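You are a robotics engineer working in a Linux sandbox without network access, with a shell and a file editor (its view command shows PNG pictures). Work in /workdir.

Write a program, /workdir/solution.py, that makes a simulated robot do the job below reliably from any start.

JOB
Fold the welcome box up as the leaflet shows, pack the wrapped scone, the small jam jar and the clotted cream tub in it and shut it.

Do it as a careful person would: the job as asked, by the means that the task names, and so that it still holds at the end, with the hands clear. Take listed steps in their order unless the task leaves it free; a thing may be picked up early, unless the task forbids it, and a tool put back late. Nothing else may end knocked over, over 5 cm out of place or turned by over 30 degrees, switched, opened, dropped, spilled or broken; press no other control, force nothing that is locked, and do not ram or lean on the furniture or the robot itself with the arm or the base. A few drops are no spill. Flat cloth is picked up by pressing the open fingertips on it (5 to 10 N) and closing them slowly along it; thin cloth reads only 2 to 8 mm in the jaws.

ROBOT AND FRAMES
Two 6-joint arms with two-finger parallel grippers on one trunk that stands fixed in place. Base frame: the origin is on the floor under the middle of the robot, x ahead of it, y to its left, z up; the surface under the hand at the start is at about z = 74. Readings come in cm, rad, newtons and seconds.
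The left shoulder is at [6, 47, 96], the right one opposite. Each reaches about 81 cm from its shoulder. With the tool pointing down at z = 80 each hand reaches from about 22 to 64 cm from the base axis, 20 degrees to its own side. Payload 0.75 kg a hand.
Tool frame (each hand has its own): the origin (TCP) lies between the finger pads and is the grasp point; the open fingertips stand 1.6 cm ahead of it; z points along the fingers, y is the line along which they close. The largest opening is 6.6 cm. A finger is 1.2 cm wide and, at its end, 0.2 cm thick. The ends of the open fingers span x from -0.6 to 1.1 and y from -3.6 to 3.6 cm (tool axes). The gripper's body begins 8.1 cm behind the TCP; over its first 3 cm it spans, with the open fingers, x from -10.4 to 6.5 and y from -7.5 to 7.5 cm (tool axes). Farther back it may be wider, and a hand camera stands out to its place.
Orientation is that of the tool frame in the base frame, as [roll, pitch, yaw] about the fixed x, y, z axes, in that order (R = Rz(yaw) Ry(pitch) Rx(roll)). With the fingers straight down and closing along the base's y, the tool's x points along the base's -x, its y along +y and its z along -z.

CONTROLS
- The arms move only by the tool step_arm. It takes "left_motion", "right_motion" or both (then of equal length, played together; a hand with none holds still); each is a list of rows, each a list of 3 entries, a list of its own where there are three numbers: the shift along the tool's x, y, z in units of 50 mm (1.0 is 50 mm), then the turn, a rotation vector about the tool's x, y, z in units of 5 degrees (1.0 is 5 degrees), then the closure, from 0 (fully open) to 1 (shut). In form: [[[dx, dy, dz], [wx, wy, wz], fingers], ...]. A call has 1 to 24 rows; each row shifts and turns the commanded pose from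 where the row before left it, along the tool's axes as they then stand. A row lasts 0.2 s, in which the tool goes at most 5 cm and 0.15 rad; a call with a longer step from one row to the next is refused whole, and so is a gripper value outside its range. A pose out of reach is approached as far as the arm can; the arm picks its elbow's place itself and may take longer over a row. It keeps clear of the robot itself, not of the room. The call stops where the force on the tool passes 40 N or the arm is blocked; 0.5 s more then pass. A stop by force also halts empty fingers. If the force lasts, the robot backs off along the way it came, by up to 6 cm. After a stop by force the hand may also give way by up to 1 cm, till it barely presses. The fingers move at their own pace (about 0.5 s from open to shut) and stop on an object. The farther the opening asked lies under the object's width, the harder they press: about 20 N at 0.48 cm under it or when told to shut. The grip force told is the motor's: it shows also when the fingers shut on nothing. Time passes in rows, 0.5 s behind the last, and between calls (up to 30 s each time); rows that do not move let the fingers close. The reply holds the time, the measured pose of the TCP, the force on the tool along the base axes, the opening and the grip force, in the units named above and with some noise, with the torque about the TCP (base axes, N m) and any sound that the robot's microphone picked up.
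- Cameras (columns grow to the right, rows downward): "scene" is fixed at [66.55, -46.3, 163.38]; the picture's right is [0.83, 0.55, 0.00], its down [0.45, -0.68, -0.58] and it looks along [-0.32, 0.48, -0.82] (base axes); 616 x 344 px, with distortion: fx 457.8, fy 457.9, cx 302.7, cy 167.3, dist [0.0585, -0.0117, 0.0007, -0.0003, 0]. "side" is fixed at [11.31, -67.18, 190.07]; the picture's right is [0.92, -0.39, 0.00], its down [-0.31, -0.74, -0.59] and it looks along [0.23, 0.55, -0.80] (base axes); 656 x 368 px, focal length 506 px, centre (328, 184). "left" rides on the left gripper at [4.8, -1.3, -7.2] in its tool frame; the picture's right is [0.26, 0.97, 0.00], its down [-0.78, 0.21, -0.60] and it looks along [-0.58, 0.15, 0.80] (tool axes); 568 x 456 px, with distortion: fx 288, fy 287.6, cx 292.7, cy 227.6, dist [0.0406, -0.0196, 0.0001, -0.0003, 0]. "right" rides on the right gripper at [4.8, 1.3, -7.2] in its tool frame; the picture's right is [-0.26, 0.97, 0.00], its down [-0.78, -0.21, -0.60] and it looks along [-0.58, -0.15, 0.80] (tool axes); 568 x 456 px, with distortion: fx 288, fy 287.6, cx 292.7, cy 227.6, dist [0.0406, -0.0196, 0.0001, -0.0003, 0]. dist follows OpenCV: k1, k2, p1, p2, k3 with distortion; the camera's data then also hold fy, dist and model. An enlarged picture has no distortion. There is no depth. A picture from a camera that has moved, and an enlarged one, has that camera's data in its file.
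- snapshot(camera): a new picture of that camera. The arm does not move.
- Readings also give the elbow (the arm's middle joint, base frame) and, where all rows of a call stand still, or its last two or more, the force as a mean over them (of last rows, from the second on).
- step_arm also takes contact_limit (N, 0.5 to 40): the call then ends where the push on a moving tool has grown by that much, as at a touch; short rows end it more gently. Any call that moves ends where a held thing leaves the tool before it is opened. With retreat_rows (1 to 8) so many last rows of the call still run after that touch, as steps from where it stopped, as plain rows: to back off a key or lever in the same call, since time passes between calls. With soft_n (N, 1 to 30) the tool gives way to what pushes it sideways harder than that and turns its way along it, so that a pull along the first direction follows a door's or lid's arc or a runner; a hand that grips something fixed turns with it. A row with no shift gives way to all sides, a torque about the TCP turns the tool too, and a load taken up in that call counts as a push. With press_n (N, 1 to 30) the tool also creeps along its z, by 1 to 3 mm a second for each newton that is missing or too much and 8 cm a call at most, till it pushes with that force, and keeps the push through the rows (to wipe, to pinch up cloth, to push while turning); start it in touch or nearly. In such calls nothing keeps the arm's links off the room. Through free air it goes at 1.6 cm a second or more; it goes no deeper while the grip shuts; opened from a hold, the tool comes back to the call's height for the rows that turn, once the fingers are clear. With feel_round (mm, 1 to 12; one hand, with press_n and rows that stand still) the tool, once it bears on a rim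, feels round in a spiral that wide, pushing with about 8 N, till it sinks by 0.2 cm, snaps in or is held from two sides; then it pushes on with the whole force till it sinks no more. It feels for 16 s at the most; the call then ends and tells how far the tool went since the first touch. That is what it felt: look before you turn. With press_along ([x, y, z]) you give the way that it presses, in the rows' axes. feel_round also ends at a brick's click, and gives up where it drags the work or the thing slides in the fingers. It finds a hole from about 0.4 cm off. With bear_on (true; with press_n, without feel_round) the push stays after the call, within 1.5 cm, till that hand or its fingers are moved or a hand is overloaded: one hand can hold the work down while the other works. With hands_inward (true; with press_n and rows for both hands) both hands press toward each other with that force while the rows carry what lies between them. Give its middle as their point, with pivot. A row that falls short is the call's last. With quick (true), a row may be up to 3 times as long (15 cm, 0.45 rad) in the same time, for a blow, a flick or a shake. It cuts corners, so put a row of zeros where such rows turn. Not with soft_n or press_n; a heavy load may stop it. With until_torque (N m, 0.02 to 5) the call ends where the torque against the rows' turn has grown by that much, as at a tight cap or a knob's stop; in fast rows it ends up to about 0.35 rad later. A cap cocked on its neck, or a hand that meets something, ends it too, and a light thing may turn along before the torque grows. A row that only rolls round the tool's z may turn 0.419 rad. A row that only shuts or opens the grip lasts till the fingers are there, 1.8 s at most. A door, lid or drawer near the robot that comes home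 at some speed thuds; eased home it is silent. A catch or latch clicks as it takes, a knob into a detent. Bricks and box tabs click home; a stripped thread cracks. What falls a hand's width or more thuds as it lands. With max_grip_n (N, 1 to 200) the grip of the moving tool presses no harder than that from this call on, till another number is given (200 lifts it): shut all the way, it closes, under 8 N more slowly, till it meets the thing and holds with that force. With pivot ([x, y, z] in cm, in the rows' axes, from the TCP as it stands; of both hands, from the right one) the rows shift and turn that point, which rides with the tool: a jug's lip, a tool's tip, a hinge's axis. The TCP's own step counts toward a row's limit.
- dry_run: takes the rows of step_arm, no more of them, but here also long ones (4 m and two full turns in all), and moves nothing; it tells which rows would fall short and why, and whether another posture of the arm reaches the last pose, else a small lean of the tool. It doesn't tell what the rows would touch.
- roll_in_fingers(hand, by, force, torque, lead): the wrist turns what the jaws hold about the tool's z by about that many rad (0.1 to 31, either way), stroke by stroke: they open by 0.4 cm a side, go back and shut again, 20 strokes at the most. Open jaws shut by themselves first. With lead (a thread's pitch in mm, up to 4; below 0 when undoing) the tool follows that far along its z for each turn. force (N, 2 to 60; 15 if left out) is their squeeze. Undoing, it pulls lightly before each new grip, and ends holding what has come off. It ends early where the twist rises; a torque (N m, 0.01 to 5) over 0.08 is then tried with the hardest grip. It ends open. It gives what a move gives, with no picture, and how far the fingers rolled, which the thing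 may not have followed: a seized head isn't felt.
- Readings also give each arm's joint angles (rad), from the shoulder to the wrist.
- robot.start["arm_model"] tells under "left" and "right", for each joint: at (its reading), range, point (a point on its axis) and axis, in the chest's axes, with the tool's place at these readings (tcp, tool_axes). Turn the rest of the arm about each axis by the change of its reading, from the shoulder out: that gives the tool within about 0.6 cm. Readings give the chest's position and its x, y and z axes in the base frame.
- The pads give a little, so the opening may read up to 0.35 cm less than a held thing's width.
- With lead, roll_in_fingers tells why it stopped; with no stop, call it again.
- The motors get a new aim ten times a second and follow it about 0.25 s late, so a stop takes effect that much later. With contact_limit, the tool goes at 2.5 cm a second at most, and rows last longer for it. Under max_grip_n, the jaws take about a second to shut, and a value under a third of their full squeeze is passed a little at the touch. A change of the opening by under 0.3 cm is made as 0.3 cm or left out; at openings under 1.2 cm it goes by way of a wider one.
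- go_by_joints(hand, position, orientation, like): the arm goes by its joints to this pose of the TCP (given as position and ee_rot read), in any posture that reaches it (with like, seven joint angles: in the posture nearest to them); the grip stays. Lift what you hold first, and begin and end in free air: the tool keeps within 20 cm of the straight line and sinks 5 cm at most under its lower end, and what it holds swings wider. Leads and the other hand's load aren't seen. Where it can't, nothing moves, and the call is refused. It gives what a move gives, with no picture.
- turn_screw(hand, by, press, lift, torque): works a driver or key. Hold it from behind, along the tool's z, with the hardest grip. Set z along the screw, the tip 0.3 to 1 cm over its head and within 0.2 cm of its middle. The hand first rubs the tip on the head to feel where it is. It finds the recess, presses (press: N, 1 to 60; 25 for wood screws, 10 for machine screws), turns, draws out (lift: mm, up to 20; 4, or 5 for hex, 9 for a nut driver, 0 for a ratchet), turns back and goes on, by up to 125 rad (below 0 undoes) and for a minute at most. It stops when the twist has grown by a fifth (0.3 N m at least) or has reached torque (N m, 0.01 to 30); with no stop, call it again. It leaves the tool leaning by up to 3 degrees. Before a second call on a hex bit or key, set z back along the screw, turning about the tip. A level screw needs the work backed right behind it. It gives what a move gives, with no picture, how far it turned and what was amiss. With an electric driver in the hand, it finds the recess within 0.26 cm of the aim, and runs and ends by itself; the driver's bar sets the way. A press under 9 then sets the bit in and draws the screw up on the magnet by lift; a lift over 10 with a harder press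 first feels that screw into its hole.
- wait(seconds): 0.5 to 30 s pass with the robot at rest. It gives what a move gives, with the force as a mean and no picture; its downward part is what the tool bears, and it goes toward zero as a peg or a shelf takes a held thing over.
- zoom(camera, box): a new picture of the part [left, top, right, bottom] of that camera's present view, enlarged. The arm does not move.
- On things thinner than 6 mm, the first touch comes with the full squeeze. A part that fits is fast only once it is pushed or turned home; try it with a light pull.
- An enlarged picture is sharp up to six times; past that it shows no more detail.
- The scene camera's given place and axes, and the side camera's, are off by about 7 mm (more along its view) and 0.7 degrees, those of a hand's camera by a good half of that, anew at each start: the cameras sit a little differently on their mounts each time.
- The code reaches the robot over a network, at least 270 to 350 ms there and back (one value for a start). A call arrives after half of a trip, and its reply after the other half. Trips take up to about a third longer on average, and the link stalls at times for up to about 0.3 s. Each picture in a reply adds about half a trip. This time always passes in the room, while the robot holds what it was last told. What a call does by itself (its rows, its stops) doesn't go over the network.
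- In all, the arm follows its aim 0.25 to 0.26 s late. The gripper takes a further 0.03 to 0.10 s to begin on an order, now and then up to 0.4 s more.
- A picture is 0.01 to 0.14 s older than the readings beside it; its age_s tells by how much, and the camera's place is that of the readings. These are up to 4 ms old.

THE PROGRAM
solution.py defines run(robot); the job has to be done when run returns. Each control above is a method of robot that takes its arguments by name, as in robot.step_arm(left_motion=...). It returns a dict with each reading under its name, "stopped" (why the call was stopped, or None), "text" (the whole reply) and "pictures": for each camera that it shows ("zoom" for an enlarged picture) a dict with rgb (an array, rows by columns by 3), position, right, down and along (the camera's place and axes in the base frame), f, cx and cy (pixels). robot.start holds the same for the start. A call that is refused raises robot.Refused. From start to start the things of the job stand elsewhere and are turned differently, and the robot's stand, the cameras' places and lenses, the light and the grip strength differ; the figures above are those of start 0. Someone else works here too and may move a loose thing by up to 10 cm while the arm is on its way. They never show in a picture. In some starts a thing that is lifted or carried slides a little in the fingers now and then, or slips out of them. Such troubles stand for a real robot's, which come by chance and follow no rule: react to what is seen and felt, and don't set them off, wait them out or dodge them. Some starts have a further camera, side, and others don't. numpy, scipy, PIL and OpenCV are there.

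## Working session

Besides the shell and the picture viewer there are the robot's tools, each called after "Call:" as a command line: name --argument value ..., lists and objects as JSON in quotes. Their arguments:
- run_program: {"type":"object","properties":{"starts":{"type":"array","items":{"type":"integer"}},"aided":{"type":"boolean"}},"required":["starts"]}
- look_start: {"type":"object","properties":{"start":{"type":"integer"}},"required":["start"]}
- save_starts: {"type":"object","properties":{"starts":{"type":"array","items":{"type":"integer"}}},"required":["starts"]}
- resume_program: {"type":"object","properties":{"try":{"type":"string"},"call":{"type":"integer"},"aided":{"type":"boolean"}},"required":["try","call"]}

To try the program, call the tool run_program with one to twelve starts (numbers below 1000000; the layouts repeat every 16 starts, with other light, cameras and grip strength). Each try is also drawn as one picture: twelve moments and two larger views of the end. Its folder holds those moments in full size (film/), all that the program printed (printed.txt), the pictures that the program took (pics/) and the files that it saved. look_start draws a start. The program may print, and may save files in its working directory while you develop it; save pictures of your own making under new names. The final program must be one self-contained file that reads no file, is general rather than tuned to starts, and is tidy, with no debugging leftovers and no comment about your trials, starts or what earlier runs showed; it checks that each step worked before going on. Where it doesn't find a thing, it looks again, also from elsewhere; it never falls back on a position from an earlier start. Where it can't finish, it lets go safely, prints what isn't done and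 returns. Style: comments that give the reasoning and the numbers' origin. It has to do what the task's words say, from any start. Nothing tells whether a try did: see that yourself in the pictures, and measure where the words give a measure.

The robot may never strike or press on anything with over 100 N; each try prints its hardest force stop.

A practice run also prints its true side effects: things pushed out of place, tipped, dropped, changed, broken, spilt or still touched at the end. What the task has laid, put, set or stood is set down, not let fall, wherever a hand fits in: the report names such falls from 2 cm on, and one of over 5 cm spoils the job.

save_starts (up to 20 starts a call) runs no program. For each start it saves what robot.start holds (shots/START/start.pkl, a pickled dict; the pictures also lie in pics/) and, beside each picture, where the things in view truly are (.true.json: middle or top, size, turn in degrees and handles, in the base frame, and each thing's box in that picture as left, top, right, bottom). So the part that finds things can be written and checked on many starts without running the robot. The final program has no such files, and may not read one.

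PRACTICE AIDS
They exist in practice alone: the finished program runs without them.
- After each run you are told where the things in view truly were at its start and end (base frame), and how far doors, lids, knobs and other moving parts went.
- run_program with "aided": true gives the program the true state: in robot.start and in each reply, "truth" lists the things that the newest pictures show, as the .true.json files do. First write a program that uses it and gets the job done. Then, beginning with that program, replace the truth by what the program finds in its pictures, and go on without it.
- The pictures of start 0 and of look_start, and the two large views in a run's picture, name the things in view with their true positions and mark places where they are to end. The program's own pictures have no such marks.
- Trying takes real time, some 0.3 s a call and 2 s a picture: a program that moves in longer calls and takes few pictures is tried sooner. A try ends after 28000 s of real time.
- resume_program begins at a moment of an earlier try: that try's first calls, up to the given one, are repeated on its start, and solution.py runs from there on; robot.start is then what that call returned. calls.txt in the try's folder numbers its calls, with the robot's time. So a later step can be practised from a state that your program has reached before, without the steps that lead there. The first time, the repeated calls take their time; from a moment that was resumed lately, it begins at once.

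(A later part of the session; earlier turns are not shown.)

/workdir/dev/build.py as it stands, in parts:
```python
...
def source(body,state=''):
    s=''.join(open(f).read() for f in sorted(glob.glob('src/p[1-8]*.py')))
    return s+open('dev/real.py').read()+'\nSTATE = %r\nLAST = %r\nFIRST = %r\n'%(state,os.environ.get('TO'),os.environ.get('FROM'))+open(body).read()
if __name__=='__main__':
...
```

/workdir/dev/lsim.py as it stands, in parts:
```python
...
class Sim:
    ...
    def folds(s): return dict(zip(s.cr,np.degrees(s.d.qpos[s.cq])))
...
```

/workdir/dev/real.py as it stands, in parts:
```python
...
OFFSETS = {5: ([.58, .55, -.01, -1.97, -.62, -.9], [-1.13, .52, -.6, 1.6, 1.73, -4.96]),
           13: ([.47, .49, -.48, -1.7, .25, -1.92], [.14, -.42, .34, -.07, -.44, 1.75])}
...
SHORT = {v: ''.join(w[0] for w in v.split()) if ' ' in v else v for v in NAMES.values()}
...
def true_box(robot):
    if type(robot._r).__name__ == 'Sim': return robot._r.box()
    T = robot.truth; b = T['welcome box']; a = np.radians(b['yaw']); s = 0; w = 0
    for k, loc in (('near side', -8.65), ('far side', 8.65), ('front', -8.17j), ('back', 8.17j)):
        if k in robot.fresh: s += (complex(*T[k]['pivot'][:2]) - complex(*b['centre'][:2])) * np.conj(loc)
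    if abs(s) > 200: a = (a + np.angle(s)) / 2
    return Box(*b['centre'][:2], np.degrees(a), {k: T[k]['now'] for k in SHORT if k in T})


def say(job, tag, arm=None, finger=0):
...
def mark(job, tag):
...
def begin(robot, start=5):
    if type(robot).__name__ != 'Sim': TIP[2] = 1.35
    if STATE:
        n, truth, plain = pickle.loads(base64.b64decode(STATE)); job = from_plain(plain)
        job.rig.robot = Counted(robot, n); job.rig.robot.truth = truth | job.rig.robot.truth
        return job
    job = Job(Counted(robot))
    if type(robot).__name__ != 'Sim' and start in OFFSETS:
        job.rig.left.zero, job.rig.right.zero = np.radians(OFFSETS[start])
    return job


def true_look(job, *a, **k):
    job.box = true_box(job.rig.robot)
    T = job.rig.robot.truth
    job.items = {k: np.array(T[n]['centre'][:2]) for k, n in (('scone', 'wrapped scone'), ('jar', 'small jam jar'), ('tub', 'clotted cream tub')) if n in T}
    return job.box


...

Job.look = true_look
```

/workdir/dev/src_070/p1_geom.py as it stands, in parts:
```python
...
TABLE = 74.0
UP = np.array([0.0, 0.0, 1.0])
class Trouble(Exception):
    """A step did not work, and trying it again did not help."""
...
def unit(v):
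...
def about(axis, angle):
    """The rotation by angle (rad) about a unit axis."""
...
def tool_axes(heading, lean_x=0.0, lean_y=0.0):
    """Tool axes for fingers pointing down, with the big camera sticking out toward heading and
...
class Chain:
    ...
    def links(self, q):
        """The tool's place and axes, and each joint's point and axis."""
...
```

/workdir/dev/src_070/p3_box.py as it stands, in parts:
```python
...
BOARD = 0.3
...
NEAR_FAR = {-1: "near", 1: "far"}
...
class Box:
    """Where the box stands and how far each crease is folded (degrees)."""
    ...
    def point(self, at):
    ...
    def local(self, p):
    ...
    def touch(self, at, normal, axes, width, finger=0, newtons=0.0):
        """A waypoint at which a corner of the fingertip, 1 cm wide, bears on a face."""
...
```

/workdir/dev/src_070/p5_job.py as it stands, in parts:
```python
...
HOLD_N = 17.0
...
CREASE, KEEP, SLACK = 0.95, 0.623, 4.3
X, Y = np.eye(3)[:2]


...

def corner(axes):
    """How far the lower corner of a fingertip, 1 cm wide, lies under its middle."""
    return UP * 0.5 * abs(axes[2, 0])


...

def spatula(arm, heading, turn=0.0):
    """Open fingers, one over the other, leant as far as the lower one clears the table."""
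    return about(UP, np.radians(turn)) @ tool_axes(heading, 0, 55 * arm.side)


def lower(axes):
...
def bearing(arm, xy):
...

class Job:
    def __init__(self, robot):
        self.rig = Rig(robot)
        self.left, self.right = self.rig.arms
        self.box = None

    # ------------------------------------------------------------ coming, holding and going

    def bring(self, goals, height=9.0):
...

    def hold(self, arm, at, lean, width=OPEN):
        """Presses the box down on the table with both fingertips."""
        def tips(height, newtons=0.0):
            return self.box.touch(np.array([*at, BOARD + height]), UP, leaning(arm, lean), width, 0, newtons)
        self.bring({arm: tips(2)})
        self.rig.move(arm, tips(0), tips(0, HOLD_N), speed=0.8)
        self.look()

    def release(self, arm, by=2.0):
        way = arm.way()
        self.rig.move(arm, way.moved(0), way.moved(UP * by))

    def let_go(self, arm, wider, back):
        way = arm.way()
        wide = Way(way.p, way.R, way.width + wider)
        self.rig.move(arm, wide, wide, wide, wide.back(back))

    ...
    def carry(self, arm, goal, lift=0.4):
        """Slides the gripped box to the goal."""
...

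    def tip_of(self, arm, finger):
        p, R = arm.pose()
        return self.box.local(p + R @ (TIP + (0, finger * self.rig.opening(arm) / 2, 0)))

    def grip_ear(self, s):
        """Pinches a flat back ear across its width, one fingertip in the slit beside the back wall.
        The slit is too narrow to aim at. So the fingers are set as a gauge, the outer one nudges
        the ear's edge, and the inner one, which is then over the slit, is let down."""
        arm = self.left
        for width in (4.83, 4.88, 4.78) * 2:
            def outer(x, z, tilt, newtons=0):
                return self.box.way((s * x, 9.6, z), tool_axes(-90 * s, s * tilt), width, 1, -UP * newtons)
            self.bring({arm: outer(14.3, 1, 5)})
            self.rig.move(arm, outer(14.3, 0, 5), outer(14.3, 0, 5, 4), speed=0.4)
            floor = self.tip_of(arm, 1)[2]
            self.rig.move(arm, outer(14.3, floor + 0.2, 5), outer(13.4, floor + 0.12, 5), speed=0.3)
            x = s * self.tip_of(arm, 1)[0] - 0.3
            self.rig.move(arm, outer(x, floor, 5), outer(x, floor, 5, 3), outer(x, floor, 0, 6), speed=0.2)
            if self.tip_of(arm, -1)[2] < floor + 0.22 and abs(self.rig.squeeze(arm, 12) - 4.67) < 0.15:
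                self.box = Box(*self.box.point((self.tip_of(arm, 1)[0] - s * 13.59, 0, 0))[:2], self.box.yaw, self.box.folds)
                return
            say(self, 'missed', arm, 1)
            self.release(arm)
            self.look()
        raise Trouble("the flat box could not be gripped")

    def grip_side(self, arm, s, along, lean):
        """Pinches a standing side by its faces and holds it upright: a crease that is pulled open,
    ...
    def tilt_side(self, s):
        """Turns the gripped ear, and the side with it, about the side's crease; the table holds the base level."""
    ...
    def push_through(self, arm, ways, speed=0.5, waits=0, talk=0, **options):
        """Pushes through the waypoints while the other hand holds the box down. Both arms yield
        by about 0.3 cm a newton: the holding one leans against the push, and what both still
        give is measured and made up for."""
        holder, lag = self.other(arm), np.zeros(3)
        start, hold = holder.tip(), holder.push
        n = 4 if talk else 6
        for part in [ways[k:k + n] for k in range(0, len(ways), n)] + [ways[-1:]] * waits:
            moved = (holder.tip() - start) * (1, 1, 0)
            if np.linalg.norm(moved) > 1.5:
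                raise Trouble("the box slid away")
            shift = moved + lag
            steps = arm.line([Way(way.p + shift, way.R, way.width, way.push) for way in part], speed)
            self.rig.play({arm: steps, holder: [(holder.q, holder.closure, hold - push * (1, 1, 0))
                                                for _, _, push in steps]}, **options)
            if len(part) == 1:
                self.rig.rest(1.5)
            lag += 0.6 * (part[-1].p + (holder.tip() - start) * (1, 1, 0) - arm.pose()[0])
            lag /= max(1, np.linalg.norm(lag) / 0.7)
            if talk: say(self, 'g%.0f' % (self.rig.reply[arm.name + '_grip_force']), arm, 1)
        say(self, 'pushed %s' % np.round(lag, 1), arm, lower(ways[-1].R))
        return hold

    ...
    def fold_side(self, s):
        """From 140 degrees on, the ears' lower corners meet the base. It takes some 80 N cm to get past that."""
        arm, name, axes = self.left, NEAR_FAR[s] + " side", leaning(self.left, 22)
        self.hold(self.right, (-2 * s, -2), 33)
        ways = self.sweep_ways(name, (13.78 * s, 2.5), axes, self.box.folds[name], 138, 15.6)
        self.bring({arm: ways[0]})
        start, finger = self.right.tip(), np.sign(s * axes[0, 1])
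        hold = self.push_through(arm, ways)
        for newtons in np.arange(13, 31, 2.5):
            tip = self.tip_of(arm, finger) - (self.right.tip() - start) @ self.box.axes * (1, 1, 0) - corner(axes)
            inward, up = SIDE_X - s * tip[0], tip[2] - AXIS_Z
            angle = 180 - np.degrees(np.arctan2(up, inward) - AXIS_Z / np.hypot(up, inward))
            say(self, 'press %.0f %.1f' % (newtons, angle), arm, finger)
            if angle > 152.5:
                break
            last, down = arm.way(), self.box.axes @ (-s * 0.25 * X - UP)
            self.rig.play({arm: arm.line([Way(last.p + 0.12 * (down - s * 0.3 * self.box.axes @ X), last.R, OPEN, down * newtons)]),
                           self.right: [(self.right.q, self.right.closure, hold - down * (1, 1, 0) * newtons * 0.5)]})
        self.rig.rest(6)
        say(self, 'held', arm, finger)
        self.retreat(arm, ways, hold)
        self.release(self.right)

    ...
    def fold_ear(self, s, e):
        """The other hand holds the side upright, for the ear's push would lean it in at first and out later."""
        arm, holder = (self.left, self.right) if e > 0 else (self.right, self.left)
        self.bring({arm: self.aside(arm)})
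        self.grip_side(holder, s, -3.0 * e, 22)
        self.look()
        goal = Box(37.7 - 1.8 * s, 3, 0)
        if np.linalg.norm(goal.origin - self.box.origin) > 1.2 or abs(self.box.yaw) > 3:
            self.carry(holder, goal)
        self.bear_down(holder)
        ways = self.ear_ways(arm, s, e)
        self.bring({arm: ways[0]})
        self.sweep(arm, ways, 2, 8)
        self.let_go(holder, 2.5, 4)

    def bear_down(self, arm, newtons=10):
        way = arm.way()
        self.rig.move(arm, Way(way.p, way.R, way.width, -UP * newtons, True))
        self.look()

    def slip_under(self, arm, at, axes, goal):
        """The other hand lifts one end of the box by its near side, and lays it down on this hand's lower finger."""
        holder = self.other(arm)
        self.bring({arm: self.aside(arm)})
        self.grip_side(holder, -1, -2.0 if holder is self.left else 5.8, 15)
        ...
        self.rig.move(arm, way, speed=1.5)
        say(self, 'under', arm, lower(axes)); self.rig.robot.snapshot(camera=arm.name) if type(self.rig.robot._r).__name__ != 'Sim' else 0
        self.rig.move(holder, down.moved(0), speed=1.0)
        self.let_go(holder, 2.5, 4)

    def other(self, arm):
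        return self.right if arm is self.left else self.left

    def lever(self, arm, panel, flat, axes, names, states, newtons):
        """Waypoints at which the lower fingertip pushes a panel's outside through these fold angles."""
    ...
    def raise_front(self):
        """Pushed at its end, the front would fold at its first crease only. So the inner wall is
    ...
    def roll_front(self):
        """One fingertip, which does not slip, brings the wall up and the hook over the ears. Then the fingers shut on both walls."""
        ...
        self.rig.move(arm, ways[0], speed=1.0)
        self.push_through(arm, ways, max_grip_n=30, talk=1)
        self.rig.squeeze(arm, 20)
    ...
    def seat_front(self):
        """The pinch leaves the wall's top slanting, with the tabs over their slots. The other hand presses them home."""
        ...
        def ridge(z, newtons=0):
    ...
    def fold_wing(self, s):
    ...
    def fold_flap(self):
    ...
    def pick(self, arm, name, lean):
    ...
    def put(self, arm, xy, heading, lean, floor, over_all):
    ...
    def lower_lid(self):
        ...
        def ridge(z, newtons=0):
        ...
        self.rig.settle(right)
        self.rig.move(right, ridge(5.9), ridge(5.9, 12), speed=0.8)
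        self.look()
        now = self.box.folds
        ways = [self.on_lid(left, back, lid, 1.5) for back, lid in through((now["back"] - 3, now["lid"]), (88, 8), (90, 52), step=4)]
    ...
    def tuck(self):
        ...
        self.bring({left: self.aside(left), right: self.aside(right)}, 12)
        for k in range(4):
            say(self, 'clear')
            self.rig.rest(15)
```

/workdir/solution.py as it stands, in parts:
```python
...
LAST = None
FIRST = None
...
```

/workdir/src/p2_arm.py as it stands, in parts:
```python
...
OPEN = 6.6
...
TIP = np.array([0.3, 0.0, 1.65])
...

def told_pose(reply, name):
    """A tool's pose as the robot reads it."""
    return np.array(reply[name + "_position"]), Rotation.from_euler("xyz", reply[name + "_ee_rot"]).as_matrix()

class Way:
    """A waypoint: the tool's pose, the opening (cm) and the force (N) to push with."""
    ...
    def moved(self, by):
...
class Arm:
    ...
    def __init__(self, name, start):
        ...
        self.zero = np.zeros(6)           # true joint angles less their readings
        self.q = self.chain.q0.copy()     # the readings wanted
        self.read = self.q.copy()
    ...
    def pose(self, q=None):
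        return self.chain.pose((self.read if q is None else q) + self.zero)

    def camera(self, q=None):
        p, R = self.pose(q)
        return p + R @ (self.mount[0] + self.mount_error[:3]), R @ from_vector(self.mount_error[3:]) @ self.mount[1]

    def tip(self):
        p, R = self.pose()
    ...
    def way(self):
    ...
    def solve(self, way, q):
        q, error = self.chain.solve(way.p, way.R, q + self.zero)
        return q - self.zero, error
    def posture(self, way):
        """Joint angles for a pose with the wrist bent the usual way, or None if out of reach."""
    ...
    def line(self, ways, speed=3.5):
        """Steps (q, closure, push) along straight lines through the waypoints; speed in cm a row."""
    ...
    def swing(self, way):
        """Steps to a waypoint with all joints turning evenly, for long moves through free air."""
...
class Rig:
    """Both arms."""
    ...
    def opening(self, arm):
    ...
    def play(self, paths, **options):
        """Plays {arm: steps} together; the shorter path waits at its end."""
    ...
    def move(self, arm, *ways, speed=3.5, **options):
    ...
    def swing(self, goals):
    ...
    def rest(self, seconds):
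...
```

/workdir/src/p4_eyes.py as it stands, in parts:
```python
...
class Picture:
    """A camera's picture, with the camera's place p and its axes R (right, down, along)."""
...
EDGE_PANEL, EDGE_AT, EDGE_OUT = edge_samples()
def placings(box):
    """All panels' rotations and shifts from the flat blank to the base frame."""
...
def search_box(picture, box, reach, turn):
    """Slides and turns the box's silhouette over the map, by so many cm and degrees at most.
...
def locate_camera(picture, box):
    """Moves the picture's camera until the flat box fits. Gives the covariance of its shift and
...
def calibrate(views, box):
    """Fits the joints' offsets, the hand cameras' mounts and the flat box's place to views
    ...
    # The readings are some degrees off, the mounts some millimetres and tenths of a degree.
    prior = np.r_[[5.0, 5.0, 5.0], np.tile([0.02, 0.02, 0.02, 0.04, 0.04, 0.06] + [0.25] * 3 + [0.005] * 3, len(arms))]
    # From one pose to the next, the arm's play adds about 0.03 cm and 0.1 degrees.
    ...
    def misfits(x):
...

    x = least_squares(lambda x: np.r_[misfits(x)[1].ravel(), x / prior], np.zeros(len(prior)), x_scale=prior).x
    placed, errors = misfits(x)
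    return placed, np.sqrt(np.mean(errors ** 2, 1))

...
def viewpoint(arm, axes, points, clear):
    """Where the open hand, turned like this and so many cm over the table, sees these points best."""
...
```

View /tmp/a.png

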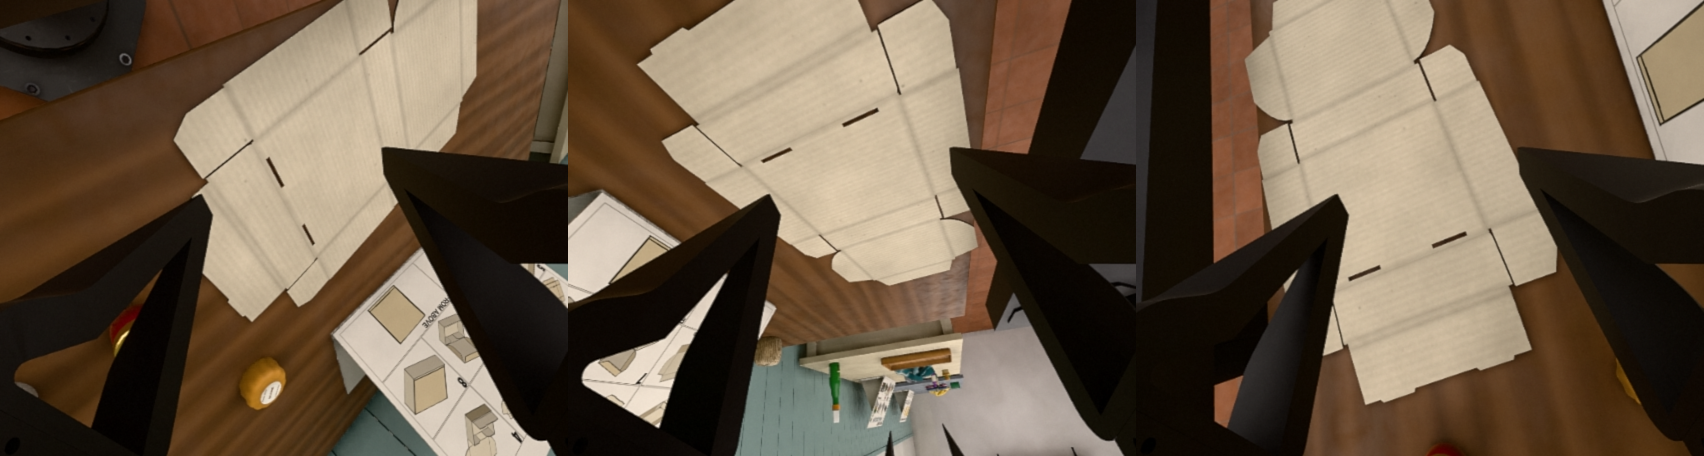

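```bash
cd /workdir; git mv 2>/dev/null; python3 - <<'EOF'
import re
s=open('src/p2_arm.py').read()
s=s.replace('''        self.q = self.chain.q0.copy()     # the readings wanted''','''        self.longer = 0.0                 # how much farther the fingers reach than the readings tell
        self.q = self.chain.q0.copy()     # the readings wanted''')
s=s.replace('''        return self.chain.pose((self.read if q is None else q) + self.zero)

    def camera(self, q=None):
        p, R = self.pose(q)
''','''        p, R = self.chain.pose((self.read if q is None else q) + self.zero)
        return p + self.longer * R[:, 2], R

    def camera(self, q=None):
        p, R = self.chain.pose((self.read if q is None else q) + self.zero)
''')
s=s.replace("q, error = self.chain.solve(way.p, way.R, q + self.zero)","q, error = self.chain.solve(way.p - self.longer * way.R[:, 2], way.R, q + self.zero)")
open('src/p2_arm.py','w').write(s)
s=open('src/p4_eyes.py').read()
s=s.replace('''    x = least_squares(lambda x: np.r_[misfits(x)[1].ravel(), x / prior], np.zeros(len(prior)), x_scale=prior).x
''','''    x = least_squares(lambda x: np.r_[misfits(x)[1].ravel(), x / prior], np.zeros(len(prior)),
                      x_scale=prior, loss="soft_l1", f_scale=2).x
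''').replace("[0.25] * 3 + [0.005] * 3, len(arms))]","[0.3, 0.3, 0.5] + [0.006] * 3, len(arms))]")
open('src/p4_eyes.py','w').write(s)
EOF
ls runs/*/pics | grep -i zoom | head -3; python3 - <<'EOF'
import pickle
for s in range(16):
    st=pickle.load(open(f'/workdir/shots/{s}/start.pkl','rb')); p=st['pictures']['scene']; print(s,p['position'],p['along'],p['rgb'].shape,p['f'], st['pictures']['left']['rgb'].shape, st['pictures']['left']['f'], 'side' in st['pictures'])
EOF
```

```text
001_zoom.json
001_zoom.png
002_zoom.json
0 [ 66.55 -46.3  163.38] [-0.3181  0.4801 -0.8175] (344, 616, 3) 457.8 (456, 568, 3) 288.0 True
1 [ 34.92 -60.61 149.14] [-0.0528  0.7275 -0.6841] (344, 616, 3) 448.5 (456, 568, 3) 288.0 True
2 [ 70.86  48.65 153.63] [-0.4087 -0.5035 -0.7612] (344, 616, 3) 336.2 (456, 568, 3) 288.0 True
3 [  2.16  84.59 142.5 ] [ 0.3284 -0.6978 -0.6366] (344, 616, 3) 398.6 (456, 568, 3) 288.0 True
4 [ 15.66  86.18 152.15] [ 0.3227 -0.5916 -0.7389] (344, 616, 3) 355.0 (456, 568, 3) 288.0 True
5 [  8.55  98.31 159.17] [ 0.2706 -0.7579 -0.5936] (344, 616, 3) 467.6 (456, 568, 3) 288.0 True
6 [  1.69  80.61 134.94] [ 0.3665 -0.7089 -0.6026] (344, 616, 3) 411.4 (456, 568, 3) 288.0 True
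7 [ -0.66  79.13 143.  ] [ 0.4172 -0.5802 -0.6994] (344, 616, 3) 429.0 (456, 568, 3) 288.0 True
8 [ -0.57  79.99 146.13] [ 0.4159 -0.665  -0.6204] (344, 616, 3) 431.5 (456, 568, 3) 288.0 True
9 [ 12.9  -44.69 162.75] [ 0.2333  0.4648 -0.8541] (344, 616, 3) 359.9 (456, 568, 3) 288.0 True
10 [ 24.32  73.52 138.94] [ 0.2973 -0.7084 -0.6402] (344, 616, 3) 352.6 (456, 568, 3) 288.0 True
11 [ -1.47 -46.75 152.54] [ 0.4997  0.4596 -0.7342] (344, 616, 3) 394.7 (456, 568, 3) 288.0 True
12 [ -0.91 -49.64 192.72] [ 0.3202  0.4691 -0.8231] (344, 616, 3) 467.6 (456, 568, 3) 288.0 True
13 [ 21.9   69.27 149.29] [ 0.2165 -0.6334 -0.7429] (344, 616, 3) 336.6 (456, 568, 3) 288.0 True
14 [ 15.11  89.99 142.42] [ 0.3768 -0.64   -0.6696] (344, 616, 3) 416.5 (456, 568, 3) 288.0 True
15 [ -6.07 -46.17 180.52] [ 0.3834  0.5256 -0.7595] (344, 616, 3) 467.6 (456, 568, 3) 288.0 True
```

```bash
cd /workdir
cat > src/p5_look.py <<'EOF'


# ---------------------------------------------------------------- looking

X, Y = np.eye(3)[:2]


def corner(axes):
    """How far the lower corner of a fingertip, 1 cm wide, lies under its middle."""
    return UP * 0.5 * abs(axes[2, 0])


def leaning(arm, away, lean_x=0.0):
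    """Fingers closing across the box, the hand leant toward its own arm's side, out of the other's way."""
    return tool_axes(90 * arm.side, lean_x, away * arm.side)


def vantage(arm, target, lean_x, away, distance=30.0):
    """Where the open hand sees the target just over the gap between its fingers."""
    axes, eye = tool_axes(0, lean_x, away * arm.side), arm.mount[0]
    return Way(target - axes @ (eye + distance * unit(TIP + 1.7 * X - eye)), axes, OPEN)


class Scout:
    """Moves the hands about and finds out where things are."""

    def __init__(self, robot):
        self.rig = Rig(robot)
        self.left, self.right = self.rig.arms
        self.box = None

    def other(self, arm):
        return self.right if arm is self.left else self.left

    def bring(self, goals, height=9.0):
        """Takes the hands to their waypoints, over everything that stands on the table."""
        def raised(way):
            return way.moved(UP * max(0, TABLE + height - (way.p + way.R @ TIP)[2]))
        self.rig.play({arm: arm.line([raised(arm.way())]) for arm in goals})
        self.rig.swing({arm: raised(way) for arm, way in goals.items()})
        self.rig.play({arm: arm.line([way], 2.0) for arm, way in goals.items()})

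    def aside(self, arm):
        return Box(0, 0, 0).way((36, 30 * arm.side, 20), leaning(arm, 10), OPEN)

    def release(self, arm, by=2.0):
        way = arm.way()
        self.rig.move(arm, way.moved(0), way.moved(UP * by))

    def tip_of(self, arm, finger):
        p, R = arm.pose()
        return self.box.local(p + R @ (TIP + (0, finger * self.rig.opening(arm) / 2, 0)))

    def find_blank(self):
        return search_box(self.rig.picture(), Box(38, 15, 0), 22, 44)[0]

    def views_of_blank(self, arm, box):
        """Views from postures like those of the job: heading, and lean forward and to the arm's side."""
        placed, views = placings(box), []
        points = (np.einsum("nij,nj->ni", placed[0][EDGE_PANEL], EDGE_AT) + placed[1][EDGE_PANEL])[::6]
        self.bring({self.other(arm): self.aside(self.other(arm)).moved(UP * 5)})
        for heading, lean_x, away in ((-90, 0, 20), (-90, 25, 0), (0, 0, -15), (0, -25, 0), (0, 0, 0), (0, 20, 10), (0, 0, 40),
                                      (45, -20, 20), (90, 0, 25), (90, 0, 50), (180, 0, 30)):
            way = viewpoint(arm, tool_axes(heading * arm.side, lean_x, away * arm.side), points, 7)
            if way is None:
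                continue
            with suppress(Stopped):
                self.rig.swing({arm: way})
            picture = self.rig.picture(arm)
            seen, _ = search_box(picture, box, 5, 10)
            covariance = locate_camera(picture, seen)
            if covariance is not None:
                views.append((arm, arm.read.copy(), (seen.local(picture.p), seen.axes.T @ picture.R), covariance))
        return views

    def survey(self):
        """The readings are degrees off. The flat blank, whose outline is known, serves to calibrate them."""
        for _ in range(3):
            box = self.find_blank()
            views = [self.views_of_blank(arm, box) for arm in self.rig.arms]
            if min(map(len, views)) < 7:
                continue
            self.box, misfits = calibrate(sum(views, []), box)
            print(np.round(misfits, 1))
            # If the blank was moved meanwhile, the views contradict each other.
            if np.mean(misfits < 3) > 0.8:
                return
        raise Trouble("the flat box was not found")

    def feel_fingers(self, arm):
        """Pictures tell the fingers' reach to some millimetres only; a touch tells it to a fraction of one."""
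        def tips(height, newtons=0):
            return self.box.way((-4, -2, BOARD + height), leaning(arm, 0), 0.0, 0, -UP * newtons)
        self.bring({self.other(arm): self.aside(self.other(arm))})
        self.bring({arm: tips(2)})
        self.rig.move(arm, tips(0), tips(0, 6), speed=0.5)
        arm.longer += self.tip_of(arm, 0)[2] - BOARD
        self.release(arm)
EOF
python3 - <<'EOF'
s=open('/workdir/src/p5_job.py').read()
def cut(s,a,b): return s[:s.index(a)]+s[s.index(b):]
s=s.replace("X, Y = np.eye(3)[:2]\n","")
s=cut(s,"def corner(axes):","def spatula(")
s=cut(s,"class Job:","    def hold(self")
s=s.replace("    def hold(self","class Job(Scout):\n    def hold(self")
s=cut(s,"    def release(self","    def let_go(")
s=cut(s,"    def tip_of(self","    def grip_ear(")
s=cut(s,"    def other(self","    def lever(")
open('/workdir/src/p6_job.py','w').write(s)
import os; os.remove('/workdir/src/p5_job.py')
s=open('/workdir/src/p1_geom.py').read()
open('/workdir/src/p1_geom.py','w').write("from contextlib import suppress\n\n"+s)
EOF
grep -n "look()" src/p6_job.py
```

```text
53:        self.look()
93:            self.look()
211:        self.look()
224:        self.look()
232:        self.look()
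381:        self.look()
```

```bash
cd /workdir; python3 - <<'EOF'
s=open('src/p6_job.py').read()
s=s.replace('''        self.rig.move(arm, tips(0), tips(0, HOLD_N), speed=0.8)
        self.look()
''','''        self.rig.move(arm, tips(0), tips(0, HOLD_N), speed=0.8)
''')
s=s.replace('''            self.release(arm)
            self.look()
''','''            self.release(arm)
            self.look(arm)
''')
s=s.replace('''        self.hold(self.right, (-2 * s, -2), 33)
''','''        self.hold(self.right, (-2 * s, -2), 33)
        self.look(arm)
''')
s=s.replace('''        self.grip_side(holder, s, -3.0 * e, 22)
        self.look()
''','''        self.grip_side(holder, s, -3.0 * e, 22)
''')
s=s.replace('''        self.bear_down(holder)
''','''        self.bear_down(holder)
        self.look(arm)
''')
s=s.replace('''-UP * newtons, True))
        self.look()
''','''-UP * newtons, True))
''')
s=s.replace('''        self.carry(holder, goal)
        self.look()
''','''        self.carry(holder, goal)
        self.look(arm)
''')
s=s.replace('''ridge(5.9, 12), speed=0.8)
        self.look()
''','''ridge(5.9, 12), speed=0.8)
        self.look(left)
''')
s=s.replace("; self.rig.robot.snapshot(camera=arm.name) if type(self.rig.robot._r).__name__ != 'Sim' else 0","")
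open('src/p6_job.py','w').write(s)
s=open('dev/real.py').read()
s=s.replace("    return Box(*b['centre'][:2], np.degrees(a), {k: T[k]['now'] for k in SHORT if k in T})",
"""    f = getattr(robot, '__dict__', {}).get('frame') or Box(0, 0, 0)
    return Box(*f.point((*b['centre'][:2], 0))[:2], np.degrees(a) + f.yaw, {k: T[k]['now'] for k in SHORT if k in T})""")
s=s.replace("    if type(robot).__name__ != 'Sim': TIP[2] = 1.35\n","")
s=s.replace("job.rig.robot.truth = truth | job.rig.robot.truth\n","job.rig.robot.truth = truth | job.rig.robot.truth; job.rig.robot.frame = getattr(job, 'frame', None)\n")
s=s.replace('''    if type(robot).__name__ != 'Sim' and start in OFFSETS:
        job.rig.left.zero, job.rig.right.zero = np.radians(OFFSETS[start])
''','')
s=s.replace("job.items = {k: np.array(T[n]['centre'][:2])","f = getattr(job, 'frame', Box(0, 0, 0))\n    job.items = {k: f.point((*T[n]['centre'][:2], 0))[:2]")
s=s.replace("Job.look = true_look","""
def set_frame(job):
    t = true_box(job.rig.robot); yaw = job.box.yaw - t.yaw
    job.frame = job.rig.robot.frame = Box(*(job.box.origin - about(UP, np.radians(yaw)) @ t.origin)[:2], yaw)


def keep(job, tag, pics, **more):
    t = true_box(job.rig.robot); b = job.box; f = getattr(job, 'frame', Box(0, 0, 0)); T = job.rig.robot.truth
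    items = {k: f.point((*T[n]['centre'][:2], T[n]['centre'][2] - TABLE)) for k, n in (('scone', 'wrapped scone'), ('jar', 'small jam jar'), ('tub', 'clotted cream tub')) if n in T}
    pickle.dump(dict(tag=tag, at=getattr(job, 'at', ''), true=(*t.origin[:2], t.yaw, t.folds), fresh=job.rig.robot.fresh, tilt=T['welcome box']['tilt'], guess=(*b.origin[:2], b.yaw, b.folds), items=items,
                     pics=[dict(p=p.p, R=p.R, f=p.focal[0], fy=p.focal[1], cx=p.centre[0], cy=p.centre[1], dist=p.dist, rgb=p.raw) for p in pics], **more),
                open('look_%04d.pkl' % job.rig.robot.n, 'wb'))


_init = Picture.__init__
def _keep_raw(self, data, pose=None):
    _init(self, data, pose); self.raw = np.asarray(data['rgb'], np.uint8)
Picture.__init__ = _keep_raw


def data_look(job, *arms):
    pics = []; b = true_box(job.rig.robot)
    for arm in arms:
        for lx, away, v in ((0, 25, 3), (-22, 12, 3)):
            try:
                job.bring({arm: vantage(arm, b.point((0, v, 2)), lx, away)}, 15)
            except (Stopped, Trouble) as e: print('vantage', e)
            pics.append(job.rig.picture(arm))
    keep(job, ','.join(a.name for a in arms), pics)
    true_look(job)
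Job.look = data_look""")
open('dev/real.py','w').write(s)
EOF
cat > dev/body.py <<'EOF'
STEPS = []
def step(f): STEPS.append(f); return f
def shift(j, arm, s, goal):
    j.bring({j.other(arm): j.aside(j.other(arm))})
    j.grip_side(arm, s, 2, 15); j.carry(arm, goal); j.let_go(arm, 2.5, 4); j.look(arm)
def lift(j, s, goal):
    for k in range(4):
        try:
            j.grip_ear(s); say(j, 'gripped', j.left, 1)
            if goal and np.linalg.norm(goal.origin - j.box.origin) > 1: j.carry(j.left, goal); true_look(j)
            j.tilt_side(s); j.look(j.left)
            if j.box.folds[NEAR_FAR[s] + ' side'] > 12: return
        except Stopped:
            j.left.width = 5.0; j.let_go(j.left, 0.5, 3); j.look(j.left)
def both(j):
    for a in j.rig.arms:
        j.bring({j.other(a): j.aside(j.other(a))}); j.look(a)
@step
def survey(j):
    j.survey(); set_frame(j)
    for a in j.rig.arms: j.feel_fingers(a)
    print([round(a.longer, 2) for a in j.rig.arms])
@step
def park(j):
    spots = [(54.5, -25), (54.5, -17), (61.5, -21), (61.5, -13), (62, -28)]
    for name, at in list(j.items.items()):
        j.bring({j.right: vantage(j.right, np.array([*at, 76]), -10, 0, 22)}); keep(j, name, [j.rig.picture(j.right)])
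        if at[0] < (53 if at[1] < -12 else 56):
            to = next(s for s in spots if all(np.linalg.norm(p - s) > 7.5 for n, p in j.items.items() if n != name))
            print(name, j.pick(j.right, name, 10)); j.put(j.right, to, bearing(j.right, to), 10, 0, 4); true_look(j)
    j.bring({j.right: j.aside(j.right)})
@step
def near(j):
    j.look(j.left)
    j.s = -1 if j.box.point((-14.3, 9.6, 0))[0] > 24.5 else 1
    lift(j, j.s, Box(37.25 - 1.75 * j.s, 5, 0)); j.fold_side(j.s); both(j)
@step
def far(j):
    shift(j, j.left, j.s, Box(37.25 + 1.75 * j.s, 5, 0))
    lift(j, -j.s, None); j.fold_side(-j.s); both(j)
@step
def fears(j):
    j.fold_ear(1,-1); both(j); j.fold_ear(1,1); both(j)
@step
def bears(j):
    j.fold_ear(-1,1); both(j); j.fold_ear(-1,-1); both(j)
@step
def front(j):
    j.bring({j.right: j.aside(j.right)}); j.raise_front(); j.look(j.right)
@step
def roll(j):
    j.hide = ('back ear',)
    j.roll_front()
@step
def seat(j):
    j.seat_front(); both(j)
@step
def nwing(j):
    j.hide = ('ear', 'side')
    j.fold_wing(-1); both(j)
@step
def fwing(j):
    j.fold_wing(1); both(j)
@step
def flap(j):
    j.fold_flap(); both(j)
@step
def pack(j):
    j.bring({j.right: j.aside(j.right), j.left: j.aside(j.left).moved(Y * 8 + UP * 5)})
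    for name in ('scone', 'tub', 'jar'):
        j.bring({j.right: vantage(j.right, np.array([*j.items[name], 76]), -20, 0, 22)}); keep(j, name, [j.rig.picture(j.right)])
        j.pack(name); j.look(j.right)
@step
def shut(j):
    j.hide = ('ear', 'front', 'top', 'inner'); j.lower_lid()
@step
def tuck(j):
    j.tuck(); both(j)
def run(robot):
    j = begin(robot); names = [f.__name__ for f in STEPS]
    for f in STEPS[names.index(FIRST or getattr(j, 'at', names[0])):]:
        true_look(j); j.at = f.__name__; mark(j, j.at); f(j); say(j, 'END ' + j.at)
        if j.at == LAST: j.at = (names + ['next'])[names.index(LAST) + 1]; return mark(j, j.at)
    j.at = 'next'; mark(j, 'next')
EOF
python3 - <<'EOF'
s=open('/workdir/src/p6_job.py').read()
s=s.replace("            say(self, 'press %.0f %.1f' % (newtons, angle), arm, finger)\n","")
s=s.replace("        say(self, 'pushed %s' % np.round(lag, 1), arm, lower(ways[-1].R))\n","")
s=s.replace("self.push_through(arm, ways, max_grip_n=30, talk=1)","self.push_through(arm, ways, max_grip_n=30)")
s=s.replace('''        for k in range(4):
            say(self, 'clear')
            self.rig.rest(15)
''','')
s=s.replace("        say(self, 'under', arm, lower(axes))\n","")
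open('/workdir/src/p6_job.py','w').write(s)
EOF
python3 dev/build.py dev/body.py
```

```text
(no output)
```

Call:
run_program --starts '[13]' --aided true

```text
start 13: the program crashed; ended at 114 s after 65 calls; force stops 0; side effects: none; picture: runs/074_start13/film.png
truly, at the start (base frame, cm): welcome box middle [36.5, 9.6, 74.1], turned 8.0 degrees; wrapped scone middle [56.1, -11.2, 75.5], turned 140.0 degrees; welcome box inside top [36.5, 9.8, 74.3], turned 8.0 degrees; small jam jar middle [37.9, -16.4, 75.6], turned 19.0 degrees; clotted cream tub middle [36.8, -26.2, 75.3], turned -172.0 degrees; welcome box left side middle [25.3, 8.0, 74.1], turned to -0.0 degrees (shut 90.0, open 0.0); welcome box front wall middle [38.1, -1.1, 74.1], turned to -0.0 degrees (shut 90.0, open 0.0); welcome box back wall middle [34.9, 20.3, 74.1], turned to -0.0 degrees (shut 90.0, open 0.0); welcome box wall top middle [38.5, -4.0, 74.1], turned to -0.0 degrees (shut 90.0, open 0.0); welcome box left front ear middle [26.9, -2.7, 74.1], turned to -0.0 degrees (shut 90.0, open 0.0); welcome box right side middle [47.7, 11.3, 74.1], turned to -0.0 degrees (shut 90.0, open 0.0); welcome box left back ear middle [23.7, 18.6, 74.1], turned to 0.0 degrees (shut 90.0, open 0.0); welcome box inner wall middle [38.9, -7.0, 74.1], turned to -0.0 degrees (shut 90.0, open 0.0); welcome box right front ear middle [49.2, 0.6, 74.1], turned to -0.0 degrees (shut 90.0, open 0.0); welcome box right back ear middle [46.1, 21.9, 74.1], turned to 0.0 degrees (shut 90.0, open 0.0); welcome box lid middle [33.4, 30.5, 74.1], turned to 0.0 degrees (shut 90.0, open 0.0)
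truly, at the end (base frame, cm): welcome box middle [36.5, 9.6, 74.2], turned 8.0 degrees; wrapped scone middle [56.1, -11.2, 75.5], turned 140.0 degrees; welcome box inside top [36.5, 9.8, 74.3], turned 8.0 degrees; small jam jar middle [37.9, -16.4, 75.6], turned 19.0 degrees; clotted cream tub middle [36.8, -26.2, 75.3], turned -172.0 degrees; welcome box lid middle [33.4, 30.5, 74.1], turned to -0.0 degrees (shut 90.0, open 0.0); welcome box right lid wing middle [43.5, 32.4, 74.1], turned to -0.0 degrees (shut 90.0, open 0.0); welcome box back wall middle [34.9, 20.3, 74.2], turned to 0.0 degrees (shut 90.0, open 0.0); welcome box lid flap middle [32.0, 40.3, 74.1], turned to -0.0 degrees (shut 90.0, open 0.0); welcome box left lid wing middle [23.2, 29.4, 74.1], turned to 0.0 degrees (shut 90.0, open 0.0); welcome box right back ear middle [46.1, 21.9, 74.2], turned to 0.0 degrees (shut 90.0, open 0.0); welcome box left back ear middle [23.7, 18.6, 74.2], turned to 0.0 degrees (shut 90.0, open 0.0); welcome box right side middle [47.7, 11.3, 74.2], turned to 0.0 degrees (shut 90.0, open 0.0); welcome box inner wall middle [38.9, -7.0, 74.2], turned to -0.0 degrees (shut 90.0, open 0.0); welcome box left side middle [25.3, 8.0, 74.2], turned to 0.0 degrees (shut 90.0, open 0.0); welcome box wall top middle [38.5, -4.0, 74.2], turned to -0.0 degrees (shut 90.0, open 0.0)
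truly, parts that move: welcome box left side turns from 90 (shut) to 0 (open) degrees: -0 at the start, -0 to -0 on the way, 0 at the end; welcome box front wall turns from 90 (shut) to 0 (open) degrees: -0 at the start, -0 to -0 on the way, 0 at the end; welcome box back wall turns from 90 (shut) to 0 (open) degrees: -0 at the start, -0 to -0 on the way, 0 at the end; welcome box wall top turns from 90 (shut) to 0 (open) degrees: -0 at the start, -0 to -0 on the way, -0 at the end; welcome box left front ear turns from 90 (shut) to 0 (open) degrees: -0 at the start, -0 to -0 on the way, 0 at the end; welcome box right side turns from 90 (shut) to 0 (open) degrees: -0 at the start, -0 to -0 on the way, 0 at the end; welcome box left back ear turns from 90 (shut) to 0 (open) degrees: 0 at the start, 0 to 0 on the way, 0 at the end; welcome box inner wall turns from 90 (shut) to 0 (open) degrees: -0 at the start, -0 to -0 on the way, -0 at the end
[survey call 0 t=0]
[1.  1.2 1.3 1.3 1.3 1.6 1.3 0.8 2.2 1.7 0.8 1.9 2.1 1.4 1.3 0.8 1.6 1.1
 1.  2.3 2.5 2.5]
Traceback (most recent call last):
  File "solution.py", line 1433, in run
    true_look(j); j.at = f.__name__; mark(j, j.at); f(j); say(j, 'END ' + j.at)
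                                                    ~^^^
  File "solution.py", line 1372, in survey
    for a in j.rig.arms: j.feel_fingers(a)
                         ~~~~~~~~~~~~~~^^^
  File "solution.py", line 774, in feel_fingers
    self.bring({arm: tips(2)})
    ~~~~~~~~~~^^^^^^^^^^^^^^^^
  File "solution.py", line 719, in bring
    self.rig.swing({arm: raised(way) for arm, way in goals.items()})
    ~~~~~~~~~~~~~~^^^^^^^^^^^^^^^^^^^^^^^^^^^^^^^^^^^^^^^^^^^^^^^^^^
  File "solution.py", line 306, in swing
    self.play({arm: arm.swing(way) for arm, way in goals.items()})
                    ~~~~~~~~~^^^^^
  File "solution.py", line 235, in swing
    raise Trouble(f"the {self.name} hand cannot reach {np.round(way.p).tolist()}")
<run_path>.Trouble: the right hand cannot reach [33.0, 7.0, 85.0]
```

```bash
cd /workdir; python3 - <<'EOF'
s=open('src/p5_look.py').read()
s=s.replace('''            return self.box.way((-4, -2, BOARD + height), leaning(arm, 0), 0.0, 0, -UP * newtons)
''','''            return self.box.touch(np.array([-2, -2, BOARD + height]), UP, axes, 0.0, 0, newtons)
        axes = leaning(arm, 25)
''').replace("arm.longer += self.tip_of(arm, 0)[2] - BOARD","arm.longer += (self.tip_of(arm, 0) - corner(axes) - BOARD)[2] / -axes[2, 2]")
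s=s.replace("            print(np.round(misfits, 1))\n","")
open('src/p5_look.py','w').write(s)
EOF
python3 dev/build.py dev/body.py
```

```text
(no output)
```

Call:
run_program --starts '[13]' --aided true

```text
start 13: the program crashed; ended at 867 s after 505 calls; force stops 0; side effects: cream tea box left side is still touched; picture: runs/075_start13/film.png
truly, at the start (base frame, cm): welcome box middle [36.5, 9.6, 74.1], turned 8.0 degrees; wrapped scone middle [56.1, -11.2, 75.5], turned 140.0 degrees; welcome box inside top [36.5, 9.8, 74.3], turned 8.0 degrees; small jam jar middle [37.9, -16.4, 75.6], turned 19.0 degrees; clotted cream tub middle [36.8, -26.2, 75.3], turned -172.0 degrees; welcome box left side middle [25.3, 8.0, 74.1], turned to -0.0 degrees (shut 90.0, open 0.0); welcome box front wall middle [38.1, -1.1, 74.1], turned to -0.0 degrees (shut 90.0, open 0.0); welcome box back wall middle [34.9, 20.3, 74.1], turned to -0.0 degrees (shut 90.0, open 0.0); welcome box wall top middle [38.5, -4.0, 74.1], turned to -0.0 degrees (shut 90.0, open 0.0); welcome box left front ear middle [26.9, -2.7, 74.1], turned to -0.0 degrees (shut 90.0, open 0.0); welcome box right side middle [47.7, 11.3, 74.1], turned to -0.0 degrees (shut 90.0, open 0.0); welcome box left back ear middle [23.7, 18.6, 74.1], turned to 0.0 degrees (shut 90.0, open 0.0); welcome box inner wall middle [38.9, -7.0, 74.1], turned to -0.0 degrees (shut 90.0, open 0.0); welcome box right front ear middle [49.2, 0.6, 74.1], turned to -0.0 degrees (shut 90.0, open 0.0); welcome box right back ear middle [46.1, 21.9, 74.1], turned to 0.0 degrees (shut 90.0, open 0.0); welcome box lid middle [33.4, 30.5, 74.1], turned to 0.0 degrees (shut 90.0, open 0.0)
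truly, at the end (base frame, cm): welcome box middle [37.8, -5.8, 74.1], turned 0.0 degrees; wrapped scone middle [56.1, -11.2, 75.5], turned 140.0 degrees; welcome box inside top [37.8, -5.6, 74.3], turned 0.0 degrees; small jam jar middle [54.6, -25.2, 75.6], turned -1.0 degrees; clotted cream tub middle [61.2, -21.5, 75.3], turned 179.0 degrees; welcome box left side middle [29.1, -5.8, 76.8], turned to 89.5 degrees (shut 90.0, open 0.0); welcome box left front ear middle [32.1, -13.6, 76.8], turned to 91.2 degrees (shut 90.0, open 0.0); welcome box left back ear middle [32.0, 2.0, 76.8], turned to 90.0 degrees (shut 90.0, open 0.0); welcome box front wall middle [37.8, -16.6, 74.2], turned to 0.3 degrees (shut 90.0, open 0.0); welcome box back wall middle [37.7, 5.1, 74.2], turned to 0.0 degrees (shut 90.0, open 0.0); welcome box wall top middle [37.9, -19.6, 74.2], turned to -0.0 degrees (shut 90.0, open 0.0); welcome box right front ear middle [43.5, -13.5, 76.8], turned to 89.8 degrees (shut 90.0, open 0.0); welcome box right back ear middle [43.4, 2.2, 76.8], turned to 88.9 degrees (shut 90.0, open 0.0); welcome box right side middle [46.4, -5.7, 76.8], turned to 90.1 degrees (shut 90.0, open 0.0); welcome box inner wall middle [37.9, -22.5, 74.2], turned to -0.0 degrees (shut 90.0, open 0.0); welcome box left lid wing middle [27.4, 15.6, 74.2], turned to 0.4 degrees (shut 90.0, open 0.0)
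truly, parts that move: welcome box left side turns from 90 (shut) to 0 (open) degrees: -0 at the start, -0 to 159.9 on the way, 89.5 at the end; welcome box front wall turns from 90 (shut) to 0 (open) degrees: -0 at the start, -0 to 0.5 on the way, 0.3 at the end; welcome box back wall turns from 90 (shut) to 0 (open) degrees: -0 at the start, -2 to 0.2 on the way, 0 at the end; welcome box wall top turns from 90 (shut) to 0 (open) degrees: -0 at the start, -0 to -0 on the way, -0 at the end; welcome box left front ear turns from 90 (shut) to 0 (open) degrees: -0 at the start, -75.1 to 156.4 on the way, 91.2 at the end; welcome box right side turns from 90 (shut) to 0 (open) degrees: -0 at the start, -0 to 160.9 on the way, 90.1 at the end; welcome box left back ear turns from 90 (shut) to 0 (open) degrees: 0 at the start, -75.1 to 153.2 on the way, 90 at the end; welcome box inner wall turns from 90 (shut) to 0 (open) degrees: -0 at the start, -0 to -0 on the way, -0 at the end
.16)]
END survey  box(36.4 9.8 8.1 t0) 
[park call 69 t=122]
jar 3.96
tub 4.92
END park  box(36.4 9.8 8.1 t0) 
[near call 106 t=185]
gripped tip[13.74, 9.35, -0.05] F[4, -3, 0] w4.66 box(36.0 9.8 8.9 t0) 
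held tip[4.98, 2.42, 1.66] F[8, -4, 18] w6.59 box(34.8 5.4 1.7 t0) fs=161 ffe=-78 fbe=-78
END near  box(34.8 5.5 1.6 t0) fs=95 ffe~-43 fbe=-43
[far call 183 t=321]
gripped tip[-13.66, 9.59, 0.02] F[-8, 9, 10] w4.66 box(39.3 5.1 -0.1 t0) fs=89 ffe~-43 fbe=-43
held tip[-5.17, 2.66, 1.68] F[-5, -2, 16] w6.51 box(39.5 5.1 -0.1 t0) ns=160 nfe=-75 nbe=-75 fs=89 ffe=-43 fbe=-43
END far  box(39.5 5.1 -0.1 t0) ns=95 nfe=-42 nbe=-42 fs=89 ffe~-43 fbe~-43
[fears call 270 t=476]
END fears  box(35.8 3.0 0.0 t0) ns=95 nfe=-41 nbe=-41 fs~90 ffe=90 fbe=89
[bears call 377 t=655]
END bears  box(39.6 2.8 0.0 t0) ns=89 nfe=91 nbe=90 fs~90 ffe=90 fbe=89
[front call 484 t=834]
vantage right hand out of reach, approached as far as the arm can: row 1 (row 1: the arm would meet the other arm; short by 1.9 cm and 0.087 rad)
Traceback (most recent call last):
  File "solution.py", line 1433, in run
    true_look(j); j.at = f.__name__; mark(j, j.at); f(j); say(j, 'END ' + j.at)
                                                    ~^^^
  File "solution.py", line 1400, in front
    j.bring({j.right: j.aside(j.right)}); j.raise_front(); j.look(j.right)
                                          ~~~~~~~~~~~~~^^
  File "solution.py", line 1036, in raise_front
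    self.slip_under(arm, flat, spatula(arm, 0), Box(37.5, -6, 0))
    ~~~~~~~~~~~~~~~^^^^^^^^^^^^^^^^^^^^^^^^^^^^^^^^^^^^^^^^^^^^^^
  File "solution.py", line 1010, in slip_under
    self.rig.move(holder, Way(pivot + tip_up @ (down.p - pivot) + UP * 0.3, tip_up @ down.R, down.width, shut=True), speed=1.5)
    ~~~~~~~~~~~~~^^^^^^^^^^^^^^^^^^^^^^^^^^^^^^^^^^^^^^^^^^^^^^^^^^^^^^^^^^^^^^^^^^^^^^^^^^^^^^^^^^^^^^^^^^^^^^^^^^^^^^^^^^^^^^
  File "solution.py", line 301, in move
    self.play({arm: arm.line(ways, speed)}, **options)
    ~~~~~~~~~^^^^^^^^^^^^^^^^^^^^^^^^^^^^^^^^^^^^^^^^^
  File "solution.py", line 298, in play
    raise Stopped(f"{short[0]}: {reply[short[0]]}")
<run_path>.Stopped: left hand out of reach, approached as far as the arm can: row 1 (row 1: the arm would meet the other arm; short by 3.6 cm and 0.14 rad)
```

```bash
cd /workdir; python3 - <<'EOF'
s=open('src/p2_arm.py').read()
s=s.replace('''

def told_pose(reply, name):''','''# Balls that cover the open hand, in the tool frame: x, y, z and radius.
HAND = np.array([(0.3, s * y, z, r) for s in (-1, 1) for y, z, r in ((3.4, 0.7, 1.0), (3.9, -1.8, 1.8), (4.5, -5, 2.8), (5.5, -8.8, 2.6))]
                + [(0, 0, -9, 3), (0, 0, -13, 4), (0, 0, -19, 4.5), (-5, 0, -12, 3), (-9, 0, -11.7, 3.5), (5, 0, -8, 2.4)])


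def told_pose(reply, name):''')
s=s.replace('''    def tip(self):''','''    def balls(self, q):
        """Middles and radii of balls that cover the hand and the forearm."""
        p, R, points, _ = self.chain.links(q + self.zero)
        return np.r_[p + HAND[:, :3] @ R.T, np.linspace(points[4], points[2], 7)], np.r_[HAND[:, 3], np.full(7, 4.5)]

    def gap(self, q, other):
        """How near this arm comes to the other one at these joint angles."""
        (a, r), (b, s) = self.balls(q), other.balls(other.q)
        return (np.linalg.norm(a[:, None] - b, axis=2) - r[:, None] - s).min()

    def tip(self):''')
open('src/p2_arm.py','w').write(s)
s=open('dev/real.py').read()
s=s.replace('''        for lx, away, v in ((0, 25, 3), (-22, 12, 3)):
            try:
                job.bring({arm: vantage(arm, b.point((0, v, 2)), lx, away)}, 15)
''','''        for lx, away, v in ((0, 25, 3), (-22, 12, 3)):
            for more in (0, 10, 20, 30):
                way = vantage(arm, b.point((0, v, 2)), lx, away + more, 30 + more / 4); q = arm.posture(way)
                if q is not None and arm.gap(q, job.other(arm)) > 4: break
            try:
                job.bring({arm: way}, 15)
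''')
open('dev/real.py','w').write(s)
EOF
python3 dev/build.py dev/body.py 075 front
```

```text
resume 075_start13 call 484
```

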